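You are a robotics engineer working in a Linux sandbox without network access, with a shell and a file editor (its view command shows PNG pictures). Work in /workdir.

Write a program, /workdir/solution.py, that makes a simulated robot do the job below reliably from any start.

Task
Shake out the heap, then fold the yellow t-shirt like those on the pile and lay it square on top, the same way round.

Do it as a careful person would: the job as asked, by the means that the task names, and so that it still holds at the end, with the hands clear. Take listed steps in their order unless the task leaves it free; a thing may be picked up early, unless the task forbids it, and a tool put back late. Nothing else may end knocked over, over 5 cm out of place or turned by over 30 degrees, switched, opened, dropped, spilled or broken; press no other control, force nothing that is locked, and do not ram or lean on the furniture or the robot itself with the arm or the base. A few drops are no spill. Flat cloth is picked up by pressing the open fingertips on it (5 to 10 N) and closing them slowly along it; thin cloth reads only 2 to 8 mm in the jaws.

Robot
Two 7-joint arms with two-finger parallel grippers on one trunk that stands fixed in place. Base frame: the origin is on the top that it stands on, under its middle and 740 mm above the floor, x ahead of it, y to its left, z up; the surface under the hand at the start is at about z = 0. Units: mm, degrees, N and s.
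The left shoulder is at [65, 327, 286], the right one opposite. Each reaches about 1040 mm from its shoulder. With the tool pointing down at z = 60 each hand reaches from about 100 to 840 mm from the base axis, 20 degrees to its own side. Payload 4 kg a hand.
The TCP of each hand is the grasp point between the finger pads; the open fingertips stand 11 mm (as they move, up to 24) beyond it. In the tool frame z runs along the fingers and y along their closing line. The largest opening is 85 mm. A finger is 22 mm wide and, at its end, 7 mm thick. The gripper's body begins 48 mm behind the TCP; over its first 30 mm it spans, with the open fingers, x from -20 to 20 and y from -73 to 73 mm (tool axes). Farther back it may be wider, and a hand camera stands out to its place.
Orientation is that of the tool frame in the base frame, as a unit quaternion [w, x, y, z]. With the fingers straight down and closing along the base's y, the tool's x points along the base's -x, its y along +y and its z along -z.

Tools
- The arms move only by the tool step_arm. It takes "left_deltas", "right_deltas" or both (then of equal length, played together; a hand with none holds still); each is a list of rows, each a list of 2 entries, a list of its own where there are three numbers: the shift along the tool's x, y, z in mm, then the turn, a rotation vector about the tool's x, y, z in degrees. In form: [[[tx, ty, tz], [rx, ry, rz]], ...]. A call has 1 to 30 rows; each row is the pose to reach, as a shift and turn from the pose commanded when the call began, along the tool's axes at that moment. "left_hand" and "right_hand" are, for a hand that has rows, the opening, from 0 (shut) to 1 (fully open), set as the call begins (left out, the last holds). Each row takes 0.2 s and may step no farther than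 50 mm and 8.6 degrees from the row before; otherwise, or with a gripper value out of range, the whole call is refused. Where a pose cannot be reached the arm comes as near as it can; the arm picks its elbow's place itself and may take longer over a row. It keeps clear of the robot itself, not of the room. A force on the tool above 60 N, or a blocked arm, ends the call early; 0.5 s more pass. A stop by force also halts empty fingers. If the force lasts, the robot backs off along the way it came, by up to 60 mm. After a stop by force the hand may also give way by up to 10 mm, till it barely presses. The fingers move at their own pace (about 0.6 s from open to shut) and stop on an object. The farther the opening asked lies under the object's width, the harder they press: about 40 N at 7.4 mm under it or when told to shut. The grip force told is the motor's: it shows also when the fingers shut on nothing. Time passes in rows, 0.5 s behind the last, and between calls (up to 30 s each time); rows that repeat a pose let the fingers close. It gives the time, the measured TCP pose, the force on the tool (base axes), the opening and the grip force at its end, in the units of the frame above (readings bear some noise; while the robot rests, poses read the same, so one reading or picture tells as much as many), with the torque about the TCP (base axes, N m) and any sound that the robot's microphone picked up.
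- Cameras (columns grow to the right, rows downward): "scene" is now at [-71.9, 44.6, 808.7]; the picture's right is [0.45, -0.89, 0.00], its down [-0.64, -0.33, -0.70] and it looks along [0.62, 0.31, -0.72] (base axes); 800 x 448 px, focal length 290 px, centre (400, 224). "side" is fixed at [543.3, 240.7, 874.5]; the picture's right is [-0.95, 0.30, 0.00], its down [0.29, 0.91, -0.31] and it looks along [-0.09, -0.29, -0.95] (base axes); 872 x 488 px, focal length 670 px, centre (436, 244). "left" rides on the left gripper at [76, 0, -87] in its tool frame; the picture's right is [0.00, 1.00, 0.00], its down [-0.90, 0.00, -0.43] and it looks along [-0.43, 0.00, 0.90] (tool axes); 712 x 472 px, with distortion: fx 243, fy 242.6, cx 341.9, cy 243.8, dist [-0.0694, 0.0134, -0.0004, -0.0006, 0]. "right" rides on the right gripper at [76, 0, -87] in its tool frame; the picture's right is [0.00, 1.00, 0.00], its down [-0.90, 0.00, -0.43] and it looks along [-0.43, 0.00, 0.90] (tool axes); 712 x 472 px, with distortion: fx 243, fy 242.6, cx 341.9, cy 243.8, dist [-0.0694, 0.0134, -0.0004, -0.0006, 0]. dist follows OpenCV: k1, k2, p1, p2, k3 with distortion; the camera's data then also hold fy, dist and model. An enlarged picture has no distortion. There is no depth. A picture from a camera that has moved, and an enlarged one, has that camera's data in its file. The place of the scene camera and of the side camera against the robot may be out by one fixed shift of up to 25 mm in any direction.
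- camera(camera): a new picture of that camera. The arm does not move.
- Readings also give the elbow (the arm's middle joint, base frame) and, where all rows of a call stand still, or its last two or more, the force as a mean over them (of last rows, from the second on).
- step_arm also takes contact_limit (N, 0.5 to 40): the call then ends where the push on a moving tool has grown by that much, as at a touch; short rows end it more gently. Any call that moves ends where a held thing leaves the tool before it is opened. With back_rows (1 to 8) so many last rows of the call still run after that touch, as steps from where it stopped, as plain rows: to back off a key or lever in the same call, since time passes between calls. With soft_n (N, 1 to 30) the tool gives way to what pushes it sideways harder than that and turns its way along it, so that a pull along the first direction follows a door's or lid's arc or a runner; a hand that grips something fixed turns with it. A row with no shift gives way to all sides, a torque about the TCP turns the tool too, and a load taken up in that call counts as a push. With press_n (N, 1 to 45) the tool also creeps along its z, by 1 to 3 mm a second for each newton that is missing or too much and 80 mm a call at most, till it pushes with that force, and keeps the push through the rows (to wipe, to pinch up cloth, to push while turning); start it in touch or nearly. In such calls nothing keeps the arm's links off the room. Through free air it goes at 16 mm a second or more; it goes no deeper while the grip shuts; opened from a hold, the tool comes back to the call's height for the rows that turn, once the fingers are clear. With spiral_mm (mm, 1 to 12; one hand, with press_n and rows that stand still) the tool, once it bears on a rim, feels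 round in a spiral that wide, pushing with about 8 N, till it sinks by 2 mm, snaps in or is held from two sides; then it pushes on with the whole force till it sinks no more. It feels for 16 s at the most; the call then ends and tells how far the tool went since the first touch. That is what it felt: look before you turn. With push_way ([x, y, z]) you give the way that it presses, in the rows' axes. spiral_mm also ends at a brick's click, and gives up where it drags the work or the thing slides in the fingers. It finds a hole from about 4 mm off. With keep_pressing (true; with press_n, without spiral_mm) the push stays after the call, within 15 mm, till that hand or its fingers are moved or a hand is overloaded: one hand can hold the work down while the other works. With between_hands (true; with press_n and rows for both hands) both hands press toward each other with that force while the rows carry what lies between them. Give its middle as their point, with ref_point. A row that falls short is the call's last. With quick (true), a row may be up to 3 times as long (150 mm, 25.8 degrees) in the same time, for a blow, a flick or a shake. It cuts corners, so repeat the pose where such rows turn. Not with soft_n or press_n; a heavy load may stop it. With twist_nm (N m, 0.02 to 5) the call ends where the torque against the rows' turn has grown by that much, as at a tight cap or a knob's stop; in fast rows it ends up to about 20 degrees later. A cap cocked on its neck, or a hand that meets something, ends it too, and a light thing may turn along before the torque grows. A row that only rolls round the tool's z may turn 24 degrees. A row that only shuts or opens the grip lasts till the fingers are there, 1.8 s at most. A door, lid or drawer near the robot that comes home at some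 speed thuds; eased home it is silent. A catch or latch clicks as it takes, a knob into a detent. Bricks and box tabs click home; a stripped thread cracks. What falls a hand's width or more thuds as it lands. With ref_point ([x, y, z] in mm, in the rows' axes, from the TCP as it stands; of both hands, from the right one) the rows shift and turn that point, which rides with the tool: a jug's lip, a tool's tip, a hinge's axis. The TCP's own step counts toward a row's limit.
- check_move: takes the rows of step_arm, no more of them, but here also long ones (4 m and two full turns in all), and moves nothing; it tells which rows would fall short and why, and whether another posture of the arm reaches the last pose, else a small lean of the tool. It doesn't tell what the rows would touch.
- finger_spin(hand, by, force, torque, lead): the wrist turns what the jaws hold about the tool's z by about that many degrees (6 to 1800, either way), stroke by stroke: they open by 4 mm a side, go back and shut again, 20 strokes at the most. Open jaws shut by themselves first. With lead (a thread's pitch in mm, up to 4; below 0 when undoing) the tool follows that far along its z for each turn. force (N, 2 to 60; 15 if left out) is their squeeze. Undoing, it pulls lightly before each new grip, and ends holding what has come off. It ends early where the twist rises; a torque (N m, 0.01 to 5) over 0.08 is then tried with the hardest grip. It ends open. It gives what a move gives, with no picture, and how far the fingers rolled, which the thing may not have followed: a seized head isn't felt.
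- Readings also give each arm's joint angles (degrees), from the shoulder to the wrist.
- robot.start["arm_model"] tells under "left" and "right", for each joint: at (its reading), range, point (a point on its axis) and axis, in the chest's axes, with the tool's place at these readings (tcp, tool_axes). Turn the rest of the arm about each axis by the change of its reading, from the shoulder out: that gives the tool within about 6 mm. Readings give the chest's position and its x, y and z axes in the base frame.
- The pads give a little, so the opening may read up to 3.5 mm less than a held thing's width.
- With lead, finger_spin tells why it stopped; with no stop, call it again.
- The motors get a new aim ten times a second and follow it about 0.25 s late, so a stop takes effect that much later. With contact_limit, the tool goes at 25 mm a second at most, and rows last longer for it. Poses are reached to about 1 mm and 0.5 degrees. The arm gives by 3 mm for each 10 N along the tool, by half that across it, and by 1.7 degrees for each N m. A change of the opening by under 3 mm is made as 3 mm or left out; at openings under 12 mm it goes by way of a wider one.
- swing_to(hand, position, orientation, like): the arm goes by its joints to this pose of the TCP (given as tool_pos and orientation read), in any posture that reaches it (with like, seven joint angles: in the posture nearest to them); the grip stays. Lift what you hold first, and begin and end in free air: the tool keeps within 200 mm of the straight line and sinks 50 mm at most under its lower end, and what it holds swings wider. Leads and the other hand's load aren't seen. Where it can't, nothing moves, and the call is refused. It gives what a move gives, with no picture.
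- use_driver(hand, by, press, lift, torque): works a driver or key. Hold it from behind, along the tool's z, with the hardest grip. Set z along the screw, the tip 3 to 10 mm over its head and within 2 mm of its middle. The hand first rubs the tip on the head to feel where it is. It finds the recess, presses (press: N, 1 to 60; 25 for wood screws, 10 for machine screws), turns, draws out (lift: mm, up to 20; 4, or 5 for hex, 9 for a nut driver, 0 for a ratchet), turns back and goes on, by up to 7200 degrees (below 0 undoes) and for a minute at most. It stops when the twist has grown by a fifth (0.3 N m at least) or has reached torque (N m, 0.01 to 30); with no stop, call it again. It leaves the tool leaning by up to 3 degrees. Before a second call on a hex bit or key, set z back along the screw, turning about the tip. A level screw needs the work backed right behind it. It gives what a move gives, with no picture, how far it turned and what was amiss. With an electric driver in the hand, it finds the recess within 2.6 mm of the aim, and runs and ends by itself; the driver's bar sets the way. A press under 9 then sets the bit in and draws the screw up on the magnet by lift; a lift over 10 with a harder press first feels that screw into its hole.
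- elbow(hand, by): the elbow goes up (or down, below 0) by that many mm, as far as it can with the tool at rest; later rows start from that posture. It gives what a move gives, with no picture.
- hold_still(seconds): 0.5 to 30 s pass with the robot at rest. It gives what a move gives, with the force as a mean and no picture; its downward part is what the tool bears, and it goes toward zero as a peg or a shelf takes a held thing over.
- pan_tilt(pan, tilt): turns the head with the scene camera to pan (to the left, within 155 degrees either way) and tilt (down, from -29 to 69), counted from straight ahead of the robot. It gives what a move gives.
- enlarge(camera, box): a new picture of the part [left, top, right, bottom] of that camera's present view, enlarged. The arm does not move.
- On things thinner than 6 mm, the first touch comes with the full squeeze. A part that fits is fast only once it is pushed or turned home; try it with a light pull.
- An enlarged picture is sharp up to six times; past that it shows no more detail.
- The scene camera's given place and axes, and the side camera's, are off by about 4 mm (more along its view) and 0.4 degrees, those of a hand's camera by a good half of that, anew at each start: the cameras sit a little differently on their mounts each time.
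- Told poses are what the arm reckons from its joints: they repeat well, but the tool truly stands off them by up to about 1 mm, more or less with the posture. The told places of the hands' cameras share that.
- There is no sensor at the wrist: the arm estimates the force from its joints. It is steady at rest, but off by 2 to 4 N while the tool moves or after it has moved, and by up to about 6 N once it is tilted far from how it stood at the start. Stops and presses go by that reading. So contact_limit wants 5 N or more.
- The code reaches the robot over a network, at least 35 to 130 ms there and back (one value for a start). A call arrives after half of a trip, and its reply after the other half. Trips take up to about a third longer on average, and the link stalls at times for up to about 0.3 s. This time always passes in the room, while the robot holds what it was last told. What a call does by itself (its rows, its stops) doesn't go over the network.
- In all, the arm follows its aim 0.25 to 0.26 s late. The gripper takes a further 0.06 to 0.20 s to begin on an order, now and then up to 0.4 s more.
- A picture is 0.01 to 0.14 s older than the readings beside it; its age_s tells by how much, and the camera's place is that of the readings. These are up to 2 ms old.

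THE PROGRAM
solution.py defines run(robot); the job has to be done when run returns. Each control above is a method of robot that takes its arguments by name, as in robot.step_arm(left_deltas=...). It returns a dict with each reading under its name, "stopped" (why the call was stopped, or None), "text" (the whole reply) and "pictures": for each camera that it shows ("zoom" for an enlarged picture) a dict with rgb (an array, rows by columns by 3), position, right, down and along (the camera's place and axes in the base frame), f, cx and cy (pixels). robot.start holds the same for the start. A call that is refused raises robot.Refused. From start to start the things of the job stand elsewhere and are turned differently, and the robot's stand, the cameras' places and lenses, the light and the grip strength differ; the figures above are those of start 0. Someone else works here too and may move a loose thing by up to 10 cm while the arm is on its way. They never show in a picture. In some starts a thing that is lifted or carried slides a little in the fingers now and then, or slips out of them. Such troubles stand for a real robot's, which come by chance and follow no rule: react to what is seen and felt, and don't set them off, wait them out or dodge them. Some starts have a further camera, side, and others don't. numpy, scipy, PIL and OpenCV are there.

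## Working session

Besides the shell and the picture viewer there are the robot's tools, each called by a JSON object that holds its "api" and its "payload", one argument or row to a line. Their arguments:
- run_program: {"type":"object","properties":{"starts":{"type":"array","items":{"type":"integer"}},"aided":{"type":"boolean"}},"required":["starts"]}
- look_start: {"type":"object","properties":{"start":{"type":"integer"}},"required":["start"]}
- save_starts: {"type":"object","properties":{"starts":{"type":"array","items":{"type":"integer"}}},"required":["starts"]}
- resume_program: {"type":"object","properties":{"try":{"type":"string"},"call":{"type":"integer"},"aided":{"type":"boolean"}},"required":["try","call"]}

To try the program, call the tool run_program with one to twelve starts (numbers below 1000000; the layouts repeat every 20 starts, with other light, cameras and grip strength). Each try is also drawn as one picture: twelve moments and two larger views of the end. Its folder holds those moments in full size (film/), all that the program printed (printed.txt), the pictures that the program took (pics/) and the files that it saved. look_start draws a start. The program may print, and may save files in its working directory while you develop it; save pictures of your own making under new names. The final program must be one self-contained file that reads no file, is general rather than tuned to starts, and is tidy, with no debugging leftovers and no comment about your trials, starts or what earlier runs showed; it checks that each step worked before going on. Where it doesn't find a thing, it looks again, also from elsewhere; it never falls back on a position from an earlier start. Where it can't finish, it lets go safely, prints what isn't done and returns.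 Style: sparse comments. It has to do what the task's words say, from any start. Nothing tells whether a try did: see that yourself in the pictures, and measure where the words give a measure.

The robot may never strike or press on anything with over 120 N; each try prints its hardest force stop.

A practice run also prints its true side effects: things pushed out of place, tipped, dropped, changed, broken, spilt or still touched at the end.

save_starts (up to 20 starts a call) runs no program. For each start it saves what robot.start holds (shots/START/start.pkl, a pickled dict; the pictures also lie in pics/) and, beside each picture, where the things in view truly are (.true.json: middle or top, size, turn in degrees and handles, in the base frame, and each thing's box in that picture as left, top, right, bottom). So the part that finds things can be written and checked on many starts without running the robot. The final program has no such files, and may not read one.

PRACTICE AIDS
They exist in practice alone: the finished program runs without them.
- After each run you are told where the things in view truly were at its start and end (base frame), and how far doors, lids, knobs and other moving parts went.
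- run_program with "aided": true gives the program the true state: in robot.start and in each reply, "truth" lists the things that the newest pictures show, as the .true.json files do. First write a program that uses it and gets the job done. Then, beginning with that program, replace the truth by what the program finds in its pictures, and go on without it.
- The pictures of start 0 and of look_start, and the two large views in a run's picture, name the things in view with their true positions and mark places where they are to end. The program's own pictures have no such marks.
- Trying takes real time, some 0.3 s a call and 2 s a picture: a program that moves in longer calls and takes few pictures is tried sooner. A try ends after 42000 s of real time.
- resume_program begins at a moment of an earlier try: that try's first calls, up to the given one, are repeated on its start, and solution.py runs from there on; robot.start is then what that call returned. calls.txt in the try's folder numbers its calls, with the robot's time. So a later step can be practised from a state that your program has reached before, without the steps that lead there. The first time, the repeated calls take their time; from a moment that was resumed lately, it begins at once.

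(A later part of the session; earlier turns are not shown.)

```bash
cd /workdir && sed -n 330,650p src/job.py
```

```text
        self.carry(lay(depth * .6, 0), z, span or max(self.span() - 20, 260), lay.y)
        if span is None:
            self.shake(z, self.stretch(z), shake)
            span = self.stretch(z)
        else:
            self.shake(z, span, shake)
        log('span', round(span))  #DEV
        self.go(self.pair(lay(depth + 50, 0), depth + 10, span), step=70)
        slack = span - max(span - 400, 0) / 7
        low = max(10, self.room.floor(np.linspace(lay(10, -span / 2), lay(10, span / 2), 30)).max())
        self.go(self.pair(lay(25, 0), low + 12, slack), self.pair(lay(0, 0), low, slack))
        self.release([h for h in HANDS if h != keep], slide=-lay.x * 42)
        return span

    def plan(self, left, right, senses, then, sag=0):
        """Where to lay the shirt by these two points, so that one of the pairs in then can be taken next; and the cost."""
        key = str((left, right, senses, then))
        if key not in self.plans:
            hung, half = hanging(left, right), norm(left - right) / 2
            depth = hung.local(OUTLINE)[:, 0].max() + sag

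            def laid(point):
                x, y = hung.local(point)
                return vec(abs(x + sag * max(1 - (y / half) ** 4, 0)) - PLEAT, y, 0)

            def place(pair):
                hands = [((kind, h), p, 1) for kind, places in (('low', low), ('high', high), ('pinch', pair)) for h, p in zip(HANDS, places)]
                return self.room.place(spots + hands, [low, high, pair], senses)

            low, high = ([vec(x, s * half, z) for s in (1, -1)] for x, z in ((-20, 10), (depth + 50, depth + 10)))
            spots = [('lie', laid(point), .25 if point[1] < 330 else .12) for point in PARTS]
            spots += [('rim', laid(point), .3 if abs(point[0]) < 210 else .1) for point in RIM]
            spots += [('taut', vec(x, y), .3) for x in (-25, 10) for y in np.linspace(-half - 20, half + 20, 9)]
            self.plans[key] = min((place([laid(point) for point in pair]) for pair in then), key=lambda plan: plan[0])
        return self.plans[key]

    def spread_by_ends(self, keep):
        """Most often these are a sleeve and the hem's far corner. One hand holds on."""
        grips = [SLEEVE if self.corner[h][1] > MIDDLE else HEM * [-1, 1] for h in HANDS]
        then = [grip if h == keep else ARM * [-1, 1] for h, grip in zip(HANDS, grips)]
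        cost, lay = self.plan(*grips, (1, -1), [then], sag=50)
        log('plan ends', keep, round(cost, 1), lay.origin, round(bearing(lay.x)), lay.sense)  #DEV
        span = self.spread(lay, 370, keep=keep)
        return Shirt(self.look(lay(160, 0)), lay, span)

    def reach_cost(self, left, right):
        return sum(self.room.cost(('pinch', h), xy) for h, xy in zip(HANDS, (left, right))) + self.room.crowding(vec(left, 0), vec(right, 0))

    def holds(self, shirt):
        return shirt.holds({h: self.arms.pose[h][:2] for h in self.gripping}) if shirt.fit > .8 else []

    def let_go(self, lay):
        if self.gripping:
            self.release(list(self.gripping), slide=-lay.x * 42)

    def take_pair(self, left, right, lay):
        """Pinches two holds, with the jaws across the line between them."""
        line, half = bearing(left.place - right.place), norm(left.point - right.point) / 2
        turn = wrap(bearing(lay.y) - 90) - wrap(line - 90)
        holds = {h: (hold, lay(0, s * half)) for h, hold, s in zip(HANDS, (left, right), (1, -1)) if hold.hand is None}
        options = []
        for yaws in itertools.product((line, line + 180), repeat=len(holds)):
            choice = [(h, hold.place, [yaw], turn, later) for (h, (hold, later)), yaw in zip(holds.items(), yaws)]
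            spots = {h: self.stance(h, *rest) for h, *rest in choice}
            twists = vec(*[self.wrist(h, yaw, xy, *rest)[1] for h, xy, yaw, *rest in choice])
            options.append((twists.sum() / 100 + short(-twists, -WRIST_PLAY).sum() / 4 + short(self.arms.gap(spots), 35), spots))
        spots = min(options, key=lambda option: option[0])[1]
        flat = all(hold.flat for hold, _ in holds.values())
        self.pinch(spots, {h: hold.inward for h, (hold, _) in holds.items()}, *((3, OPENING) if flat else (5, 44)))

    def best_pair(self, shirt, face_up):
        """The two holds by which the shirt is best laid again, the frame for that, and whether it will lie face up."""
        pairs, options = [], []
        for left, right in itertools.permutations(self.holds(shirt), 2):
            hung = hanging(left.point, right.point)
            free = all(hung.local(w)[0] > 0 and single(hung, w, 30) for w in WAIST)
            if left.hand != RIGHT and right.hand != LEFT and norm(left.point - right.point) > 295 and free:
                cost = sum(self.room.cost(('pinch', h), hold.place) for h, hold in zip(HANDS, (left, right)) if hold.hand is None)
                cost += self.room.crowding(vec(left.place, 0), vec(right.place, 0)) + left.flaw + right.flaw + 15 * min(np.abs(hung.y))
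                cost += 5 * (hung.origin[1] < 100)
                pairs.append((cost, left, right, hung))
        for cost, left, right, hung in sorted(pairs, key=lambda pair: pair[0])[:4]:
            far = max(HEM, ARM, key=lambda p: hung.local(p * [0, 1])[0])
            for up, (a, b), flaw in ((True, WAIST, 0), (False, (far, far * [-1, 1]), 22)):
                if cost + flaw < min([option[0] for option in options] + [45]):
                    sense = hung.sense * shirt.frame.sense * (1 if up == face_up else -1)
                    more, lay = self.plan(left.point, right.point, [sense], [(a, b), (b, a)])
                    options.append((cost + flaw + more, left, right, lay, up))
        options.sort(key=lambda option: option[0])
        log('   pairs', *[f'{o[0]:.1f}{o[1].point}{o[2].point}{o[4]:d}' for o in options[:5]])  #DEV
        at_best, _ = self.plan(ARM, ARM * [-1, 1], (1, -1), [WAIST, WAIST[::-1]])
        return options[0][1:] if options and options[0][0] < at_best + 40 else None

    # ---- folding

    def collar_hand(self):
        return LEFT if self.room.pile.frame.y[1] > 0 else RIGHT

    def crease(self, frame, side, x, shift=0.0):
        """Both hands' places on a line along the frame's y, x to this side of its middle."""
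        top = self.collar_hand()
        return {h: frame(0, y + shift) + across(frame.y) * side * x for h, y in zip((top, OTHER[top]), ALONG_CREASE)}

    def tuck_cost(self, side):
        frame = self.room.pile.frame
        high, low = (self.crease(frame, side, x, -MIDDLE / 2) for x in (TUCK[2][0], TUCK[-1][0] + 20))
        return sum(.2 * self.room.cost(('high', h), high[h]) + self.room.cost(('high', h), low[h]) * .3 for h in HANDS) + 3 * (across(frame.y)[0] * side > 0)

    def halve(self, shirt):
        """Takes the shirt up by its waist and lays it with the collar half on top; None if that cannot be done yet."""
        frame, waist = shirt.frame, shirt.waist()
        if waist is None:
            return None
        left, right = sorted(waist, key=lambda hold: -hold.place[1])
        level = Frame(vec(0, MIDDLE), vec(frame.sense, 0), vec(0, 1))
        plans = []
        for side in (1, -1):
            spots, sense = self.crease(level, side * frame.sense, SIDE_CREASE), hanging(left.point, right.point).sense * frame.sense
            cost, lay = self.plan(left.point, right.point, [sense], [(spots[LEFT], spots[RIGHT])])
            plans.append((cost + self.tuck_cost(side), lay))
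        lay = min(plans, key=lambda plan: plan[0])[1]
        log('   halve', round(self.reach_cost(left.place, right.place), 1), *[round(c, 1) for c, _ in plans])  #DEV
        if lay is None or self.reach_cost(left.place, right.place) > 20:
            return None
        self.let_go(shirt.lay)
        self.take_pair(left, right, lay)
        self.spread(lay, MIDDLE + 3, norm(left.point - right.point), shake=25)
        return lay

    def tuck_plan(self, frame, length, side, facings, splay, along):
        """The cost of stacking by this side, the poses for the pinch, the way to above the pile, and the way down."""
        arms, pile = self.arms, self.room.pile
        turn, starts = wrap(bearing(pile.frame.y) - bearing(frame.y)), self.crease(frame, side, SIDE_CREASE)
        path = [(self.crease(pile.frame, side, x, 5 - length / 2), self.room.top + z) for x, z in TUCK]
        cost, spots, tuck = self.reach_cost(starts[LEFT], starts[RIGHT]) + self.tuck_cost(side) + splay / 8, {}, [{} for _ in path]
        for hand, facing, sign in zip(HANDS, facings, (-1, 1)):
            yaw = bearing(frame.y) + facing
            spots[hand] = self.stance(hand, starts[hand], [yaw], turn, path[-1][0][hand], sign * 5 * unit(apart(starts)))
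            cost += (wrap(spots[hand][3] - yaw) / 10) ** 2
            for poses, (at, z) in zip(tuck, path):
                p = pose(at[hand], z, spots[hand][3] + turn, sign * splay * unit(apart(at)))
                poses[hand] = arms.reachable(hand, arms.reachable(hand, p, along, 45))
                cost += ((poses[hand][3] - p[3]) / 14) ** 2 + norm(poses[hand][4:]) / 100
                # Cloth hangs to the side that the fingers lean to.
                poses[hand][:2] -= pile.frame.x * (pile.frame.x @ poses[hand][4:]) * min(z / 600, .35)
        start, span = middle(spots) - across(frame.y) * side * 50, norm(apart(spots))
        carry = [abreast(spots, start, 250, span)]
        carry += [abreast(spots, start + (middle(tuck[0]) - start) * k, path[0][1] + 5, span, turn * k) for k in np.linspace(0, 1, 6)[:-1]]
        return cost, side, spots, carry + tuck[:1], tuck

    def stack(self, frame, length):
        """Takes both layers at one side's crease, and doubles both sides under as it lays the shirt on the pile."""
        arms, pile, top = self.arms, self.room.pile, self.collar_hand()
        choices = itertools.product((1, -1), itertools.product((0, 180), repeat=2), (8, 18), (None, bearing(pile.frame.x)))
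        best = 60, None
        for cost, side, spots, carry, tuck in sorted((self.tuck_plan(frame, length, *choice) for choice in choices), key=lambda plan: plan[0]):
            if cost < best[0]:
                gap = arms.least_gap(spots, *carry, *tuck)
                best = min(best, (cost + short(gap, 30) + 60 * (gap < 4), side, spots, carry, tuck), key=lambda plan: plan[0])
        if best[1] is None:
            return False
        cost, side, spots, carry, tuck = best
        log('   stack', round(cost, 1), 'side', side, 'gap', round(arms.least_gap(spots, *carry, *tuck)), *spots.values(), '|', *tuck[2].values(), '|', *tuck[-1].values())  #DEV
        self.pinch(spots, {top: -frame.y, OTHER[top]: frame.y}, thickness=6)
        self.go(*carry, step=70)
        self.over_pile = True
        for hand in HANDS:
            arms.raise_elbow(hand)
        self.go(*tuck[:1] * 3, *tuck[1:3], step=28)
        self.go(*tuck[3:], step=32)
        self.release(slide=across(pile.frame.y) * side * 30, opening=28, rise=1)
        self.pat()
        return True

    def pat(self):
        """Presses down the two corners at which the creases cross."""
        arms, frame = self.arms, self.room.pile.frame
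        hand = self.nearest_hand(frame(0, -80))
        self.go({OTHER[hand]: self.rest(OTHER[hand])}, step=100)
        for x in (-82, 82):
            spot = at_height(self.stance(hand, frame(x, -85), bearing(frame.x) + vec(0, 180)), self.room.top + 14)
            self.go({hand: at_height(spot, self.room.top + 80)}, step=70, grip={hand: 30})
            arms.robot.camera(camera=hand)  #DEV
            self.go({hand: spot}, {hand: spot}, step=25)
            self.go({hand: at_height(spot, self.room.top + 80)})

    def stacked(self):
        """Whether the pile is now higher by one shirt, square, and hardly larger."""
        pile, pics = self.room.pile, self.view_pile()
        stack = find_pile(pics, self.room.inside, Pile(*pile.frame.origin, bearing(pile.frame.y), *pile.size, pile.height + 18))
        if stack is None:
            log('stack none')  #DEV
            return False
        turn, offset = wrap(bearing(stack.frame.y) - bearing(pile.frame.y)), pile.frame.local(stack.frame.origin)
        log('stack', offset, round(turn, 1), stack.size, stack.height, 'mark', stack.frame.local(stack.mark), 'out', round(stack.sticking_out))  #DEV
        return (stack.height > self.room.top + 4 and abs(turn) < 10 and (stack.size < pile.size + 31).all() and np.abs(offset).max() < 22
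                and abs(stack.frame.local(stack.mark)[0]) < 28 and stack.sticking_out < 18)

    # ---- the whole job

    def shake_out(self):
        """From a hold by one hand, gets two far ends of the shirt into the hands, and lays it out by them."""
        self.over_pile = False
        if all(self.corner[h] is None for h in self.gripping):
            self.take_tail(hold_on=False)
        (hand,) = self.gripping
        self.take_tail(hold_on=True)
        shirt = self.spread_by_ends(hand)
        return shirt, shirt.face_up()

    def take_anew(self, shirt):
        """Gets one hand on a sure corner, or else on the shirt's middle; a hold is not kept twice running."""
        corners = [hold for hold in self.holds(shirt) if hold.flaw < 3 or hold.flat and hold.point[1] > MIDDLE and abs(hold.point[0]) > BODY]
        held = [hold for hold in corners if hold.hand and shirt.fit > .9]
        self.held_on = bool(held) and not self.held_on
        if self.held_on:
            self.corner[held[0].hand] = held[0].point
            return
        self.let_go(shirt.lay)
        self.take_corner([hold for hold in corners if hold.flat])
        if not self.gripping:
            centre = shirt.flap(vec(0, MIDDLE))(0, MIDDLE) if shirt.fit > .85 else shirt.sight.points.mean(0)
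            self.take_middle(shirt.sight, centre, shirt.lay.y)

    def advance(self, shirt, face_up):
        """One more step from the way the shirt lies; gives the way it lies then, or None once it is on the pile."""
        log('shirt fit', round(shirt.fit, 2), *shirt.grips, 'up', face_up, *[f'{h.point}{h.hand or ("" if h.flat else "e")}' for h in self.holds(shirt)])  #DEV
        lay = self.halve(shirt)
        if lay is not None:
            self.measure_pile()
            halved = Halved(self.look(lay(100, 0), 6), lay)
            if halved.neat() and self.stack(halved.frame, halved.length):
                return None
            self.vary()
            shirt = Shirt(halved.sight, lay, norm(WAIST[0] - WAIST[1]), tuple(WAIST))
            face_up = shirt.face_up()
        choice = self.best_pair(shirt, face_up)
        if choice is None:
            self.vary()
            self.take_anew(shirt)
            return self.shake_out()
        left, right, lay, up = choice
        if not (left.hand or right.hand):
            self.let_go(shirt.lay)
        depth = hanging(left.point, right.point).local(OUTLINE)[:, 0].max()
        self.take_pair(left, right, lay)
        self.corner = {h: hold.point if hold.flaw < 3 else None for h, hold in zip(HANDS, (left, right))}
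        span = self.spread(lay, depth, self.span() if left.flat and right.flat else None)
        shirt = Shirt(self.look(lay(depth / 2, 0)), lay, span, (left.point, right.point))
        return shirt, shirt.face_up(up)

    def vary(self):
        """Lets chance into the plans, so that what has failed is not repeated in just the same way."""
        self.room.whim, self.plans = min(self.room.whim + 2, 8), {}

    def recover(self):
        """Brings the arms back to their usual posture, with at most one of them holding the shirt."""
        arms = self.arms
        self.vary()
        self.gripping = {h for h in self.gripping if arms.width(h) > 1}
        if len(self.gripping) == 2:
            hand = max(HANDS, key=arms.swivel)
            self.gripping.remove(hand)
            arms.move(grip={hand: 45})
        away = unit(apart(arms.pose)) * np.clip((300 - self.span()) / 2, 0, 70)
        arms.move({h: p + pose(away if h == LEFT else -away, max(280 - p[2], 0), 0) for h, p in arms.pose.items()}, step=70)
        for hand in sorted(HANDS, key=lambda h: -arms.least_gap({}, {h: self.rest(h)})):
            if hand not in self.gripping or arms.swivel(hand) > 45:
                arms.move({hand: self.rest(hand)}, step=70)
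            arms.settle(hand, 45)

    def work(self):
        heap = Sight(self.survey()[1:], self.room, (450, 0), 35, 700).points
        felt, state = False, None
        while True:
            try:
                if self.over_pile and not self.gripping and self.stacked():
                    return
                if self.arms.now['time'] > PATIENCE:
                    raise Stuck('the shirt is not folded and stacked')
                if not felt:
                    felt = True
                    self.feel_pile()
                if len(heap) > 1000:
                    heap, centre = [], heap.mean(0)
                    self.take_heap(centre)
                if not (state or self.gripping):
                    self.take_anywhere()
                state = self.advance(*state) if state else self.shake_out()
            except (Lost, self.arms.robot.Refused) as trouble:
                log('LOST', trouble)  #DEV
                state = None
                self.recover()

    def withdraw(self):
        """Puts down whatever is still held, and takes the hands clear one after the other."""
        arms, held = self.arms, list(self.gripping)
        self.gripping = set()
        if held:
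            arms.move({h: arms.at(h, z=min(arms.pose[h][2], 120)) for h in held}, contact_limit=15)
            arms.move(grip={h: 60 for h in held})
        for hand in HANDS:
            arms.move({hand: arms.at(hand, z=max(arms.pose[hand][2], 250))}, {hand: self.rest(hand)}, step=100)


def run(robot):
    robot = Logged(robot)  #DEV
    folder = Folder(robot)
    try:
        folder.work()
    except Stuck as trouble:
        print('Not done:', trouble)
    folder.withdraw()
```

```bash
cd /workdir && ls runs | tail -30; cat /tmp/t6.py; cat tools/sub.py; ls tools
```

```text
014_start132
014_start136
014_start137
015_start140
015_start141
015_start142
016_start200
016_start201
016_start202
016_start203
016_start204
016_start206
016_start207
016_start208
016_start209
016_start212
016_start215
016_start217
017_start220
017_start222
017_start224
017_start225
017_start226
017_start230
017_start231
017_start233
017_start234
017_start236
017_start238
017_start239
import sys,re,ast,glob; sys.path[:0]=['/workdir','/workdir/tools','/tmp']
from cases import *; import cv2; from sheet import sheet
ims=[];lab=[]
for run in sys.argv[1:]:
    L,P=index(run); txt='\n'.join(L); ns=[]
    for i,l in enumerate(L):
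        if i in P and 'side' not in l: ns.append(P[i])
        m=re.match(r'pile now \[(.*?)\] (\S+) \[(.*?)\] (\S+)',l)
        if m: pile=S.Pile(*V(m[1]),float(m[2]),*V(m[3]),float(m[4]))
        if l.startswith('stack '):
            g=S.Grid(pile.frame.origin,170,1.25,S.bearing(pile.frame.x)); row=[]
            for n in ns[-2:]:
                p=pic(run,n); rgb,seen=S.look_down(p,g,56); sh=np.log(rgb[...,0].astype(np.float32)+5); r=cv2.GaussianBlur(sh,(0,0),8)-cv2.GaussianBlur(sh,(0,0),2)
                im=rgb[...,::-1].copy(); e=g.cell(p['position'][:2]).astype(int); cv2.circle(im,tuple(e.tolist()),3,(0,0,255),-1)
                cv2.rectangle(im,*[tuple(g.cell(pile.frame(s*107,s*122)).astype(int).tolist()) for s in (1,-1)],(255,0,0),1)
                row+=[im[::-1],np.dstack([(np.clip(r/.05,0,1)*255).astype(np.uint8)]*3)[::-1]]
            ims.append(np.hstack(row)); lab.append(run)
cv2.imwrite('/tmp/s.png',sheet(ims,1,ims[0].shape[1],lab))
def sub(f,a,b):
    f='/workdir/src/'+f+'.py'; s=open(f).read(); assert s.count(a)==1,(f,a,s.count(a)); open(f,'w').write(s.replace(a,b))
def cut(f,a,b,new):
    f='/workdir/src/'+f+'.py'; s=open(f).read(); i=s.index(a); j=s.index(b,i); open(f,'w').write(s[:i]+new+s[j:])
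allsim.sh
brief.sh
cases.pkl
cases.py
coll.py
crop.py
drift.py
emu.py
ends.py
env.py
final.py
fits.py
geo.py
landing.py
layouts.py
lays.py
look1.py
looks.py
mock.py
plans.py
plans2.py
reach.py
sheet.py
sim.py
simx.py
sub.py
t_lay.py
t_mock.py
t_pile.py
t_table.py
tables.pkl
tails.py
tops.py
```

```bash
cd /workdir && for r in runs/017*; do echo $r; grep -E "pinch" $r/log.txt | head -0; done; grep -E "pinch" runs/017*222*/log.txt | cut -c1-200 | head -60
```

```text
runs/017_start220
runs/017_start222
runs/017_start224
runs/017_start225
runs/017_start226
runs/017_start230
runs/017_start231
runs/017_start233
runs/017_start234
runs/017_start236
runs/017_start238
runs/017_start239
  #29 t=54.4 take_tail/pinch 3 R[404. 173. 165.] F[ 1.  1. -1.] w45.9 q[ 52.  48.  -7.  60.   6.  72. -34.]  
  #30 t=56.6 take_tail/pinch 4 R[403. 171.  29.] F[ 1.  0. -1.] w46.2 q[ 52.  57.  -6.  68.   6.  55. -34.]  
  #31 t=57.6 take_tail/pinch 2 R[404. 172.  24.] F[ 1. -0. -0.] w46.2 q[ 52.  57.  -6.  68.   6.  55. -35.]  
  #32 t=60.0 take_tail/pinch 3 R[406. 173.  26.] F[ 2. -1.  9.] w3.3 q[ 52.  57.  -6.  68.   7.  55. -34.]  
  #33 t=60.8 take_tail/pinch 1 R[401. 170.  27.] F[ 1.  1. -0.] w3.3 q[ 53.  57.  -6.  69.   6.  55. -35.]  
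  #41 t=75.2 take_tail/pinch 8 L[369.  56. 164.] F[-0. -1. -0.] w45.9 q[ 36.  24.  -8. 105.   4.  51. -80.]  
  #42 t=76.6 take_tail/pinch 4 L[368.  57.  30.] F[0. 0. 1.] w45.9 q[ 38.  39.  -5. 113.   6.  29. -82.]  
  #43 t=77.6 take_tail/pinch 2 L[370.  57.  26.] F[-1. -1.  2.] w45.9 q[ 38.  39.  -5. 113.   6.  28. -82.]  
  #44 t=79.3 take_tail/pinch 3 L[369.  56.  27.] F[-1. -1.  9.] w6.3 q[ 38.  39.  -5. 113.   6.  28. -82.]  
  #45 t=80.1 take_tail/pinch 1 L[369.  57.  32.] F[ 0. -1. -0.] w5.9 q[ 38.  38.  -4. 113.   6.  29. -82.]  
  #63 t=117.2 take_middle/pinch 5 R[353. 119. 123.] F[ 1. -0. -2.] w46.2 q[54. 41. -4. 83.  3. 57. 26.]  
  #64 t=118.5 take_middle/pinch 3 R[355. 119.  38.] F[ 1.  2. -0.] w46.2 q[54. 48. -4. 86.  4. 46. 25.]  
  #65 t=119.5 take_middle/pinch 2 R[355. 119.  34.] F[ 0. -0. -0.] w46.2 q[54. 48. -4. 86.  4. 45. 25.]  
  #66 t=120.8 take_middle/pinch 3 R[354. 121.  32.] F[-2.  1.  8.] w5.2 q[54. 49. -4. 86.  5. 45. 25.]  
  #67 t=121.6 take_middle/pinch 1 R[355. 116.  36.] F[-1.  2.  0.] w5.2 q[54. 48. -4. 86.  4. 46. 25.]  
  #76 t=135.3 take_tail/pinch 3 R[457.  22. 164.] F[ 1. -0. -1.] w46.2 q[ 50.  37.  15.  82. -10.  62.  12.]  
  #77 t=136.7 take_tail/pinch 4 R[457.  21.  31.] F[ 0. -0. -1.] w46.2 q[ 49.  48.  13.  89. -14.  44.  15.]  
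  #78 t=137.7 take_tail/pinch 2 R[457.  22.  24.] F[-0.  0.  1.] w46.2 q[ 50.  49.  13.  89. -14.  44.  15.]  
  #79 t=139.5 take_tail/pinch 3 R[458.  23.  26.] F[-1.  1.  7.] w4.4 q[ 49.  49.  13.  88. -14.  44.  15.]  
  #80 t=140.3 take_tail/pinch 1 R[456.  20.  30.] F[-1.  0. -0.] w4.1 q[ 49.  48.  13.  90. -14.  44.  15.]  
  #88 t=154.0 take_tail/pinch 7 L[427. 110. 164.] F[ 0. -1. -1.] w45.9 q[ 34.  25.   5. 103.  -2.  52. -69.]  
  #89 t=155.4 take_tail/pinch 4 L[428. 112.  30.] F[-1. -1.  0.] w45.9 q[ 33.  40.   4. 110.  -4.  31. -67.]  
  #90 t=156.5 take_tail/pinch 2 L[427. 111.  24.] F[-2. -1.  3.] w45.9 q[ 32.  40.   3. 110.  -5.  30. -66.]  
  #91 t=158.2 take_tail/pinch 3 L[430. 110.  27.] F[ 1. -0.  9.] w3.7 q[ 33.  40.   4. 110.  -4.  30. -67.]  
  #92 t=159.1 take_tail/pinch 1 L[426. 113.  32.] F[ 1. -0. -0.] w3.7 q[ 33.  39.   4. 110.  -4.  31. -66.]  
  #108 t=191.5 take_pair/pinch 7 L[544. 184. 225.] F[1. 1. 1.] w37.7 q[ 32.  31.  25.  82. -13.  70. -53.]  
  #110 t=195.0 take_pair/pinch 6 L[543. 183.  27.] F[-2.  0.  1.] w37.7 q[ 18.  46.   1.  94.  -1.  40. -63.]  
  #111 t=196.0 take_pair/pinch 2 L[543. 184.  26.] F[ 1. -0.  3.] w37.7 q[ 17.  46.   1.  94.  -2.  40. -62.]  
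  #112 t=198.0 take_pair/pinch 3 L[545. 183.  27.] F[0. 1. 7.] w3.3 q[ 18.  46.   2.  94.  -1.  40. -63.]  
  #113 t=198.8 take_pair/pinch 1 L[541. 184.  30.] F[-0. -0. -0.] w3.3 q[ 18.  46.   2.  94.  -1.  40. -63.]  
  #129 t=228.9 take_pair/pinch 8 L[367. 319. 223.] F[-0.  0.  0.] w38.5 q[  7.   6.   6. 117.  -1.  57. -80.] R[318.  55. 224.] F[ 1.  1. -0.] w38.5 q[ 76.  26.  30.  91. -14.  66.  37.]  
  #131 t=231.9 take_pair/pinch 5 L[366. 320.  28.] F[ 0. -0.  2.] w38.5 q[  4.  32.   3. 133.  -6.  15. -75.] R[318.  52.  27.] F[ 0. -0. -0.] w38.5 q[ 63.  43.  12. 103. -14.  36.  36.]  
  #132 t=233.0 take_pair/pinch 2 L[367. 319.  26.] F[0. 0. 1.] w38.5 q[  5.  33.   4. 133.  -7.  15. -75.] R[318.  54.  25.] F[-2. -0.  6.] w38.9 q[ 64.  43.  12. 103. -14.  35.  36.]  
  #133 t=234.8 take_pair/pinch 3 L[368. 319.  27.] F[-0.  0.  6.] w3.3 q[  4.  33.   3. 132.  -7.  15. -75.] R[320.  55.  26.] F[ 1. -0.  6.] w3.7 q[ 63.  43.  12. 103. -14.  35.  36.]  
  #134 t=235.6 take_pair/pinch 1 L[365. 320.  32.] F[ 1. -1. -1.] w3.3 q[  4.  32.   3. 133.  -7.  16. -75.] R[318.  52.  30.] F[-2.  0. -1.] w3.3 q[ 64.  42.  12. 103. -13.  36.  36.]  
  #151 t=261.0 stack/pinch 7 L[410. 191. 224.] F[1. 0. 1.] w38.5 q[ 17.  12.  -5. 110.   0.  53.  10.] R[563.  98. 225.] F[-1. -1. -1.] w38.1 q[ 44.  58.  28.  30. -28.  97. -63.]  
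  #153 t=264.0 stack/pinch 5 L[410. 192.  31.] F[-1.  0.  2.] w38.9 q[ 18.  34.  -3. 124.   3.  16.   8.] R[564.  98.  30.] F[-1.  1. -0.] w38.1 q[ 44.  65.  15.  49. -19.  70. -61.]  
  #154 t=265.0 stack/pinch 2 L[412. 192.  29.] F[-1. -0.  2.] w38.9 q[ 18.  35.  -3. 124.   3.  16.   8.] R[563. 100.  28.] F[-0. -1.  2.] w38.1 q[ 44.  65.  15.  49. -20.  69. -61.]  
  #155 t=267.1 stack/pinch 3 L[413. 192.  30.] F[0. 0. 9.] w7.0 q[ 19.  35.  -3. 125.   3.  15.   8.] R[565. 101.  29.] F[-0. -1.  7.] w5.9 q[ 43.  66.  15.  48. -20.  70. -61.]  
  #156 t=268.5 stack/pinch 1 L[410. 192.  35.] F[ 1.  0. -1.] w6.7 q[ 18.  34.  -3. 124.   2.  17.   8.] R[562.  98.  31.] F[-0.  1.  0.] w5.2 q[ 43.  66.  15.  48. -19.  71. -61.]  
```

```bash
cd /workdir && python /tmp/t6.py runs/017_start222 runs/017_start226 runs/017_start231 runs/017_start233 runs/017_start236 runs/017_start239 && for r in 222 226 231 233 236 239; do echo == $r; grep -E "^stack|^   stack|halved|^pile now" runs/017_start$r/log.txt | tail -4 | cut -c1-170; grep truth runs/017_start$r/log.txt | tail -1 | cut -c1-330; grep "TRUE PILE" runs/017_start$r/log.txt | tail -1; done
```

```text
Traceback (most recent call last):
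  File "/tmp/t6.py", line 5, in <module>
    L,P=index(run); txt='\n'.join(L); ns=[]
        ~~~~~^^^^^
  File "/workdir/tools/looks.py", line 5, in index
    L=open(f'/workdir/runs/{run}/log.txt').read().split('\n')
      ~~~~^^^^^^^^^^^^^^^^^^^^^^^^^^^^^^^^
FileNotFoundError: [Errno 2] No such file or directory: '/workdir/runs/runs/017_start222/log.txt'
```

View /tmp/s.png

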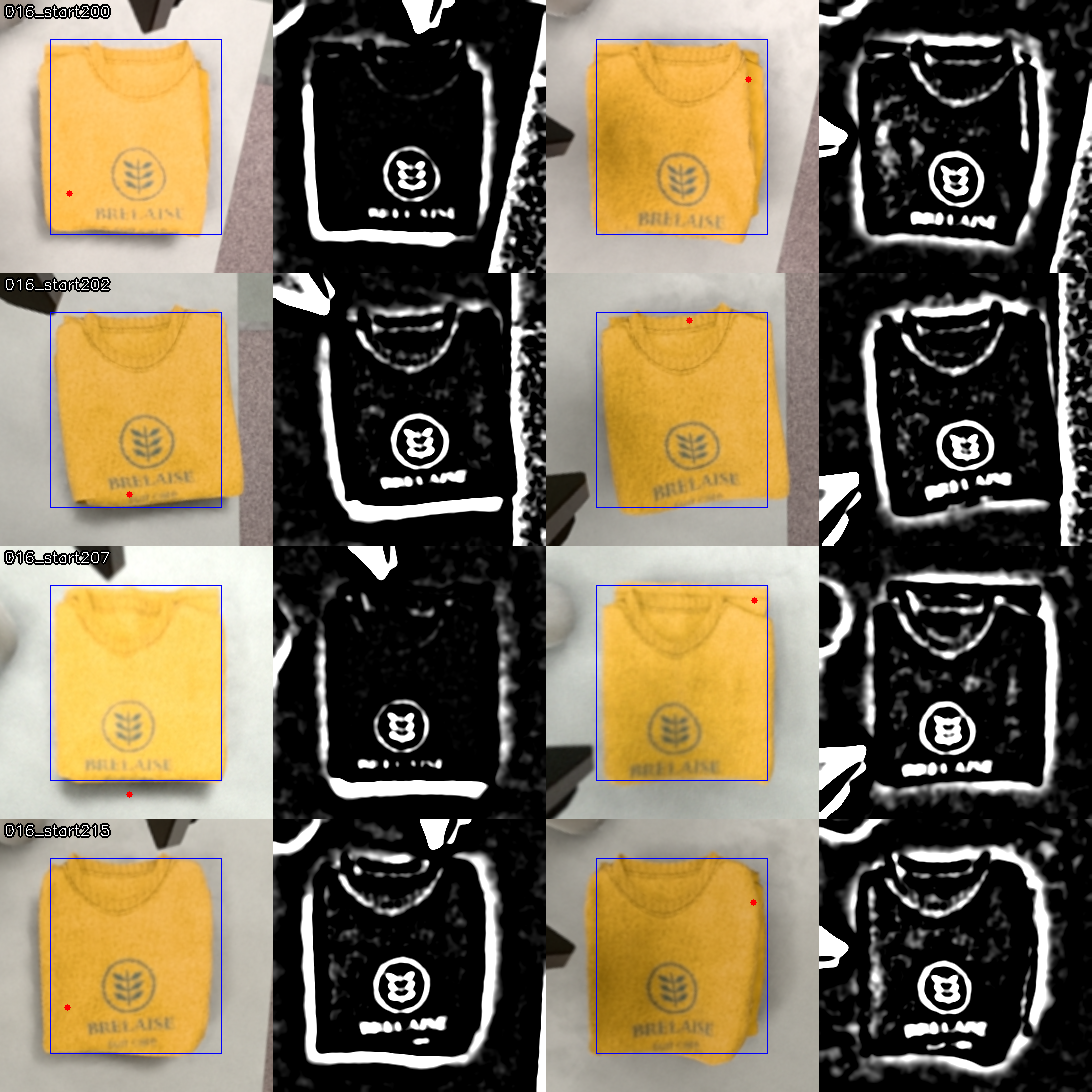

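```bash
cd /workdir && python /tmp/t6.py 017_start222 017_start226 017_start231 017_start233 017_start236 017_start239 && for r in 222 226 231 233 236 239; do echo == $r; grep -E "^stack|^   stack|halved|^pile now" runs/017_start$r/log.txt | tail -4 | cut -c1-170; grep truth runs/017_start$r/log.txt | tail -1 | cut -c1-330; grep "TRUE PILE" runs/017_start$r/log.txt | tail -1; done
```

```text
== 222
pile now [352. 576.] 122.1 [205. 228.] 26.0
   halved [633. 179.] 149 length 238 skew 3.0 mark 57.0 [0.0, 0.0, 0.0, 0.002, 0.019]
   stack 10.0 side 1 gap 29 [413. 191.   0. -31.   4.  -3.] [562. 100.   0. -31.  -4.   3.] | [412. 708. 252. -58.   4.  -7.] [490. 552. 252. -58.  22.  59.] | [240. 600.
stack [ 5. -1.] 1.0 [215. 222.] 66.0 mark [-12. -45.] out 8
  #181 camera left truth [[267, 633, 49], [331, 664, 43], [348, 558, 42], [366, 601, 47]] [298, 674, 51] 0.28 86.0 C [[392, 718, 42], [214, 611, 62], [334, 425, 58], [499, 547, 62]]
   TRUE PILE [([350.0, 575.0], 35.0)]
== 226
pile now [ 587. -186.] 53.5 [214. 228.] 36.0
   halved [534. -43.] 145 length 250 skew 9.0 mark 57.0 [0.0, 0.0, 0.0, 0.035, 0.043]
   stack 4.2 side 1 gap 29 [316. -16.   0. -35.   4.  -3.] [ 458. -116.    0.  -35.   -4.    3.] | [ 719. -192.  252. -126.   22.  -26.] [ 625. -338.  252. -126.    5.   
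stack [ 9. 12.] 3.5 [231. 238.] 62.0 mark [-21. -49.] out 9
  #136 camera right truth [[647, -98, 43], [708, -123, 37], [601, -187, 42], [634, -183, 55]] [657, -80, 48] 0.3 76.0 C [[643, -328, 53], [744, -155, 34], [567, -42, 67], [444, -221, 64]]
   TRUE PILE [([586.0, -189.0], -34.0)]
== 231
pile now [285. 463.] 112.4 [197. 221.] 40.0
   halved [597.  72.] 146 length 245 skew 9.0 mark 55.0 [0.0, 0.0, 0.0, 0.002, 0.015]
   stack 6.1 side 1 gap 29 [378.  95.   0. -34.   4.  -3.] [522.  -3.   0. -34.  -4.   3.] | [367. 580. 253. -68.   3.  -7.] [428. 416. 253. -68.   8.  30.] | [180. 503. 
stack [ 6. -1.] -2.3 [216. 235.] 60.0 mark [ -8. -53.] out 7
  #129 camera left truth [[209, 551, 43], [277, 561, 43], [282, 452, 42], [306, 491, 55]] [249, 574, 55] 0.29 77.0 C [[345, 601, 44], [156, 532, 42], [247, 318, 55], [421, 385, 66]]
   TRUE PILE [([283.0, 461.0], 24.0)]
== 233
pile now [295. 412.] 103.7 [209. 233.] 20.0
   halved [275. -34.] 42 length 246 skew -21.0 mark 63.0 [0.0, 0.0, 0.0, 0.023, 0.032]
   stack 5.2 side 1 gap 29 [351. 173.   0.  42.  -4.  -3.] [221.  57.   0.  42.   4.   3.] | [395. 514. 253. 104.   2.  -8.] [433. 344. 253. 104.   5.  21.] | [198. 467. 
stack [11.  0.] 2.7 [216. 229.] 66.0 mark [  7. -47.] out 10
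  #234 camera left truth [[270, 497, 43], [295, 494, 43], [278, 408, 43], [309, 404, 65]] [262, 516, 46] 0.3 82.0 C [[349, 549, 45], [180, 505, 43], [230, 276, 51], [449, 348, 31]]
   TRUE PILE [([296.0, 412.0], 15.0)]
== 236
pile now [ 449. -200.] 45.8 [203. 224.] 36.0
   halved [314.  27.] 70 length 245 skew -6.0 mark 65.0 [0.0, 0.0, 0.033, 0.001, 0.013]
   stack 11.2 side 1 gap 19 [284. 245.   0.  85.   1.  15.] [223.  82.   0. -90.  -0.   5.] | [ 584. -225.  253.   61.    8.  -20.] [ 467. -355.  253. -114.    6.    6.] 
stack [ 6. -1.] -2.9 [211. 234.] 66.0 mark [  9. -41.] out 12
  #188 camera right truth [[489, -76, 43], [516, -144, 43], [433, -178, 42], [484, -197, 56]] [541, -122, 43] 0.29 74.0 C [[424, -350, 68], [599, -204, 56], [447, -49, 53], [306, -211, 59]]
   TRUE PILE [([447.0, -196.0], -42.0)]
== 239
pile now [286. 562.] 120.0 [203. 226.] 34.0
   halved [291.  32.] 55 length 246 skew -9.0 mark 64.0 [0.0, 0.0, 0.0, 0.0, 0.012]
   stack 11.2 side 1 gap 29 [317. 250.   0.  55.  -3.  -4.] [218. 108.   0.  55.   3.   4.] | [353. 688. 252. 120.   4.  -7.] [428. 531. 252. 120.  14.  49.] | [177. 587.
stack [7. 1.] 0.9 [208. 230.] 66.0 mark [  7. -46.] out 9
  #227 camera left truth [[209, 645, 43], [267, 642, 43], [240, 546, 42], [294, 568, 51]] [237, 668, 45] 0.28 75.0 C [[321, 710, 54], [148, 617, 46], [270, 417, 63], [441, 520, 63]]
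   TRUE PILE [([286.0, 562.0], 33.0)]
```

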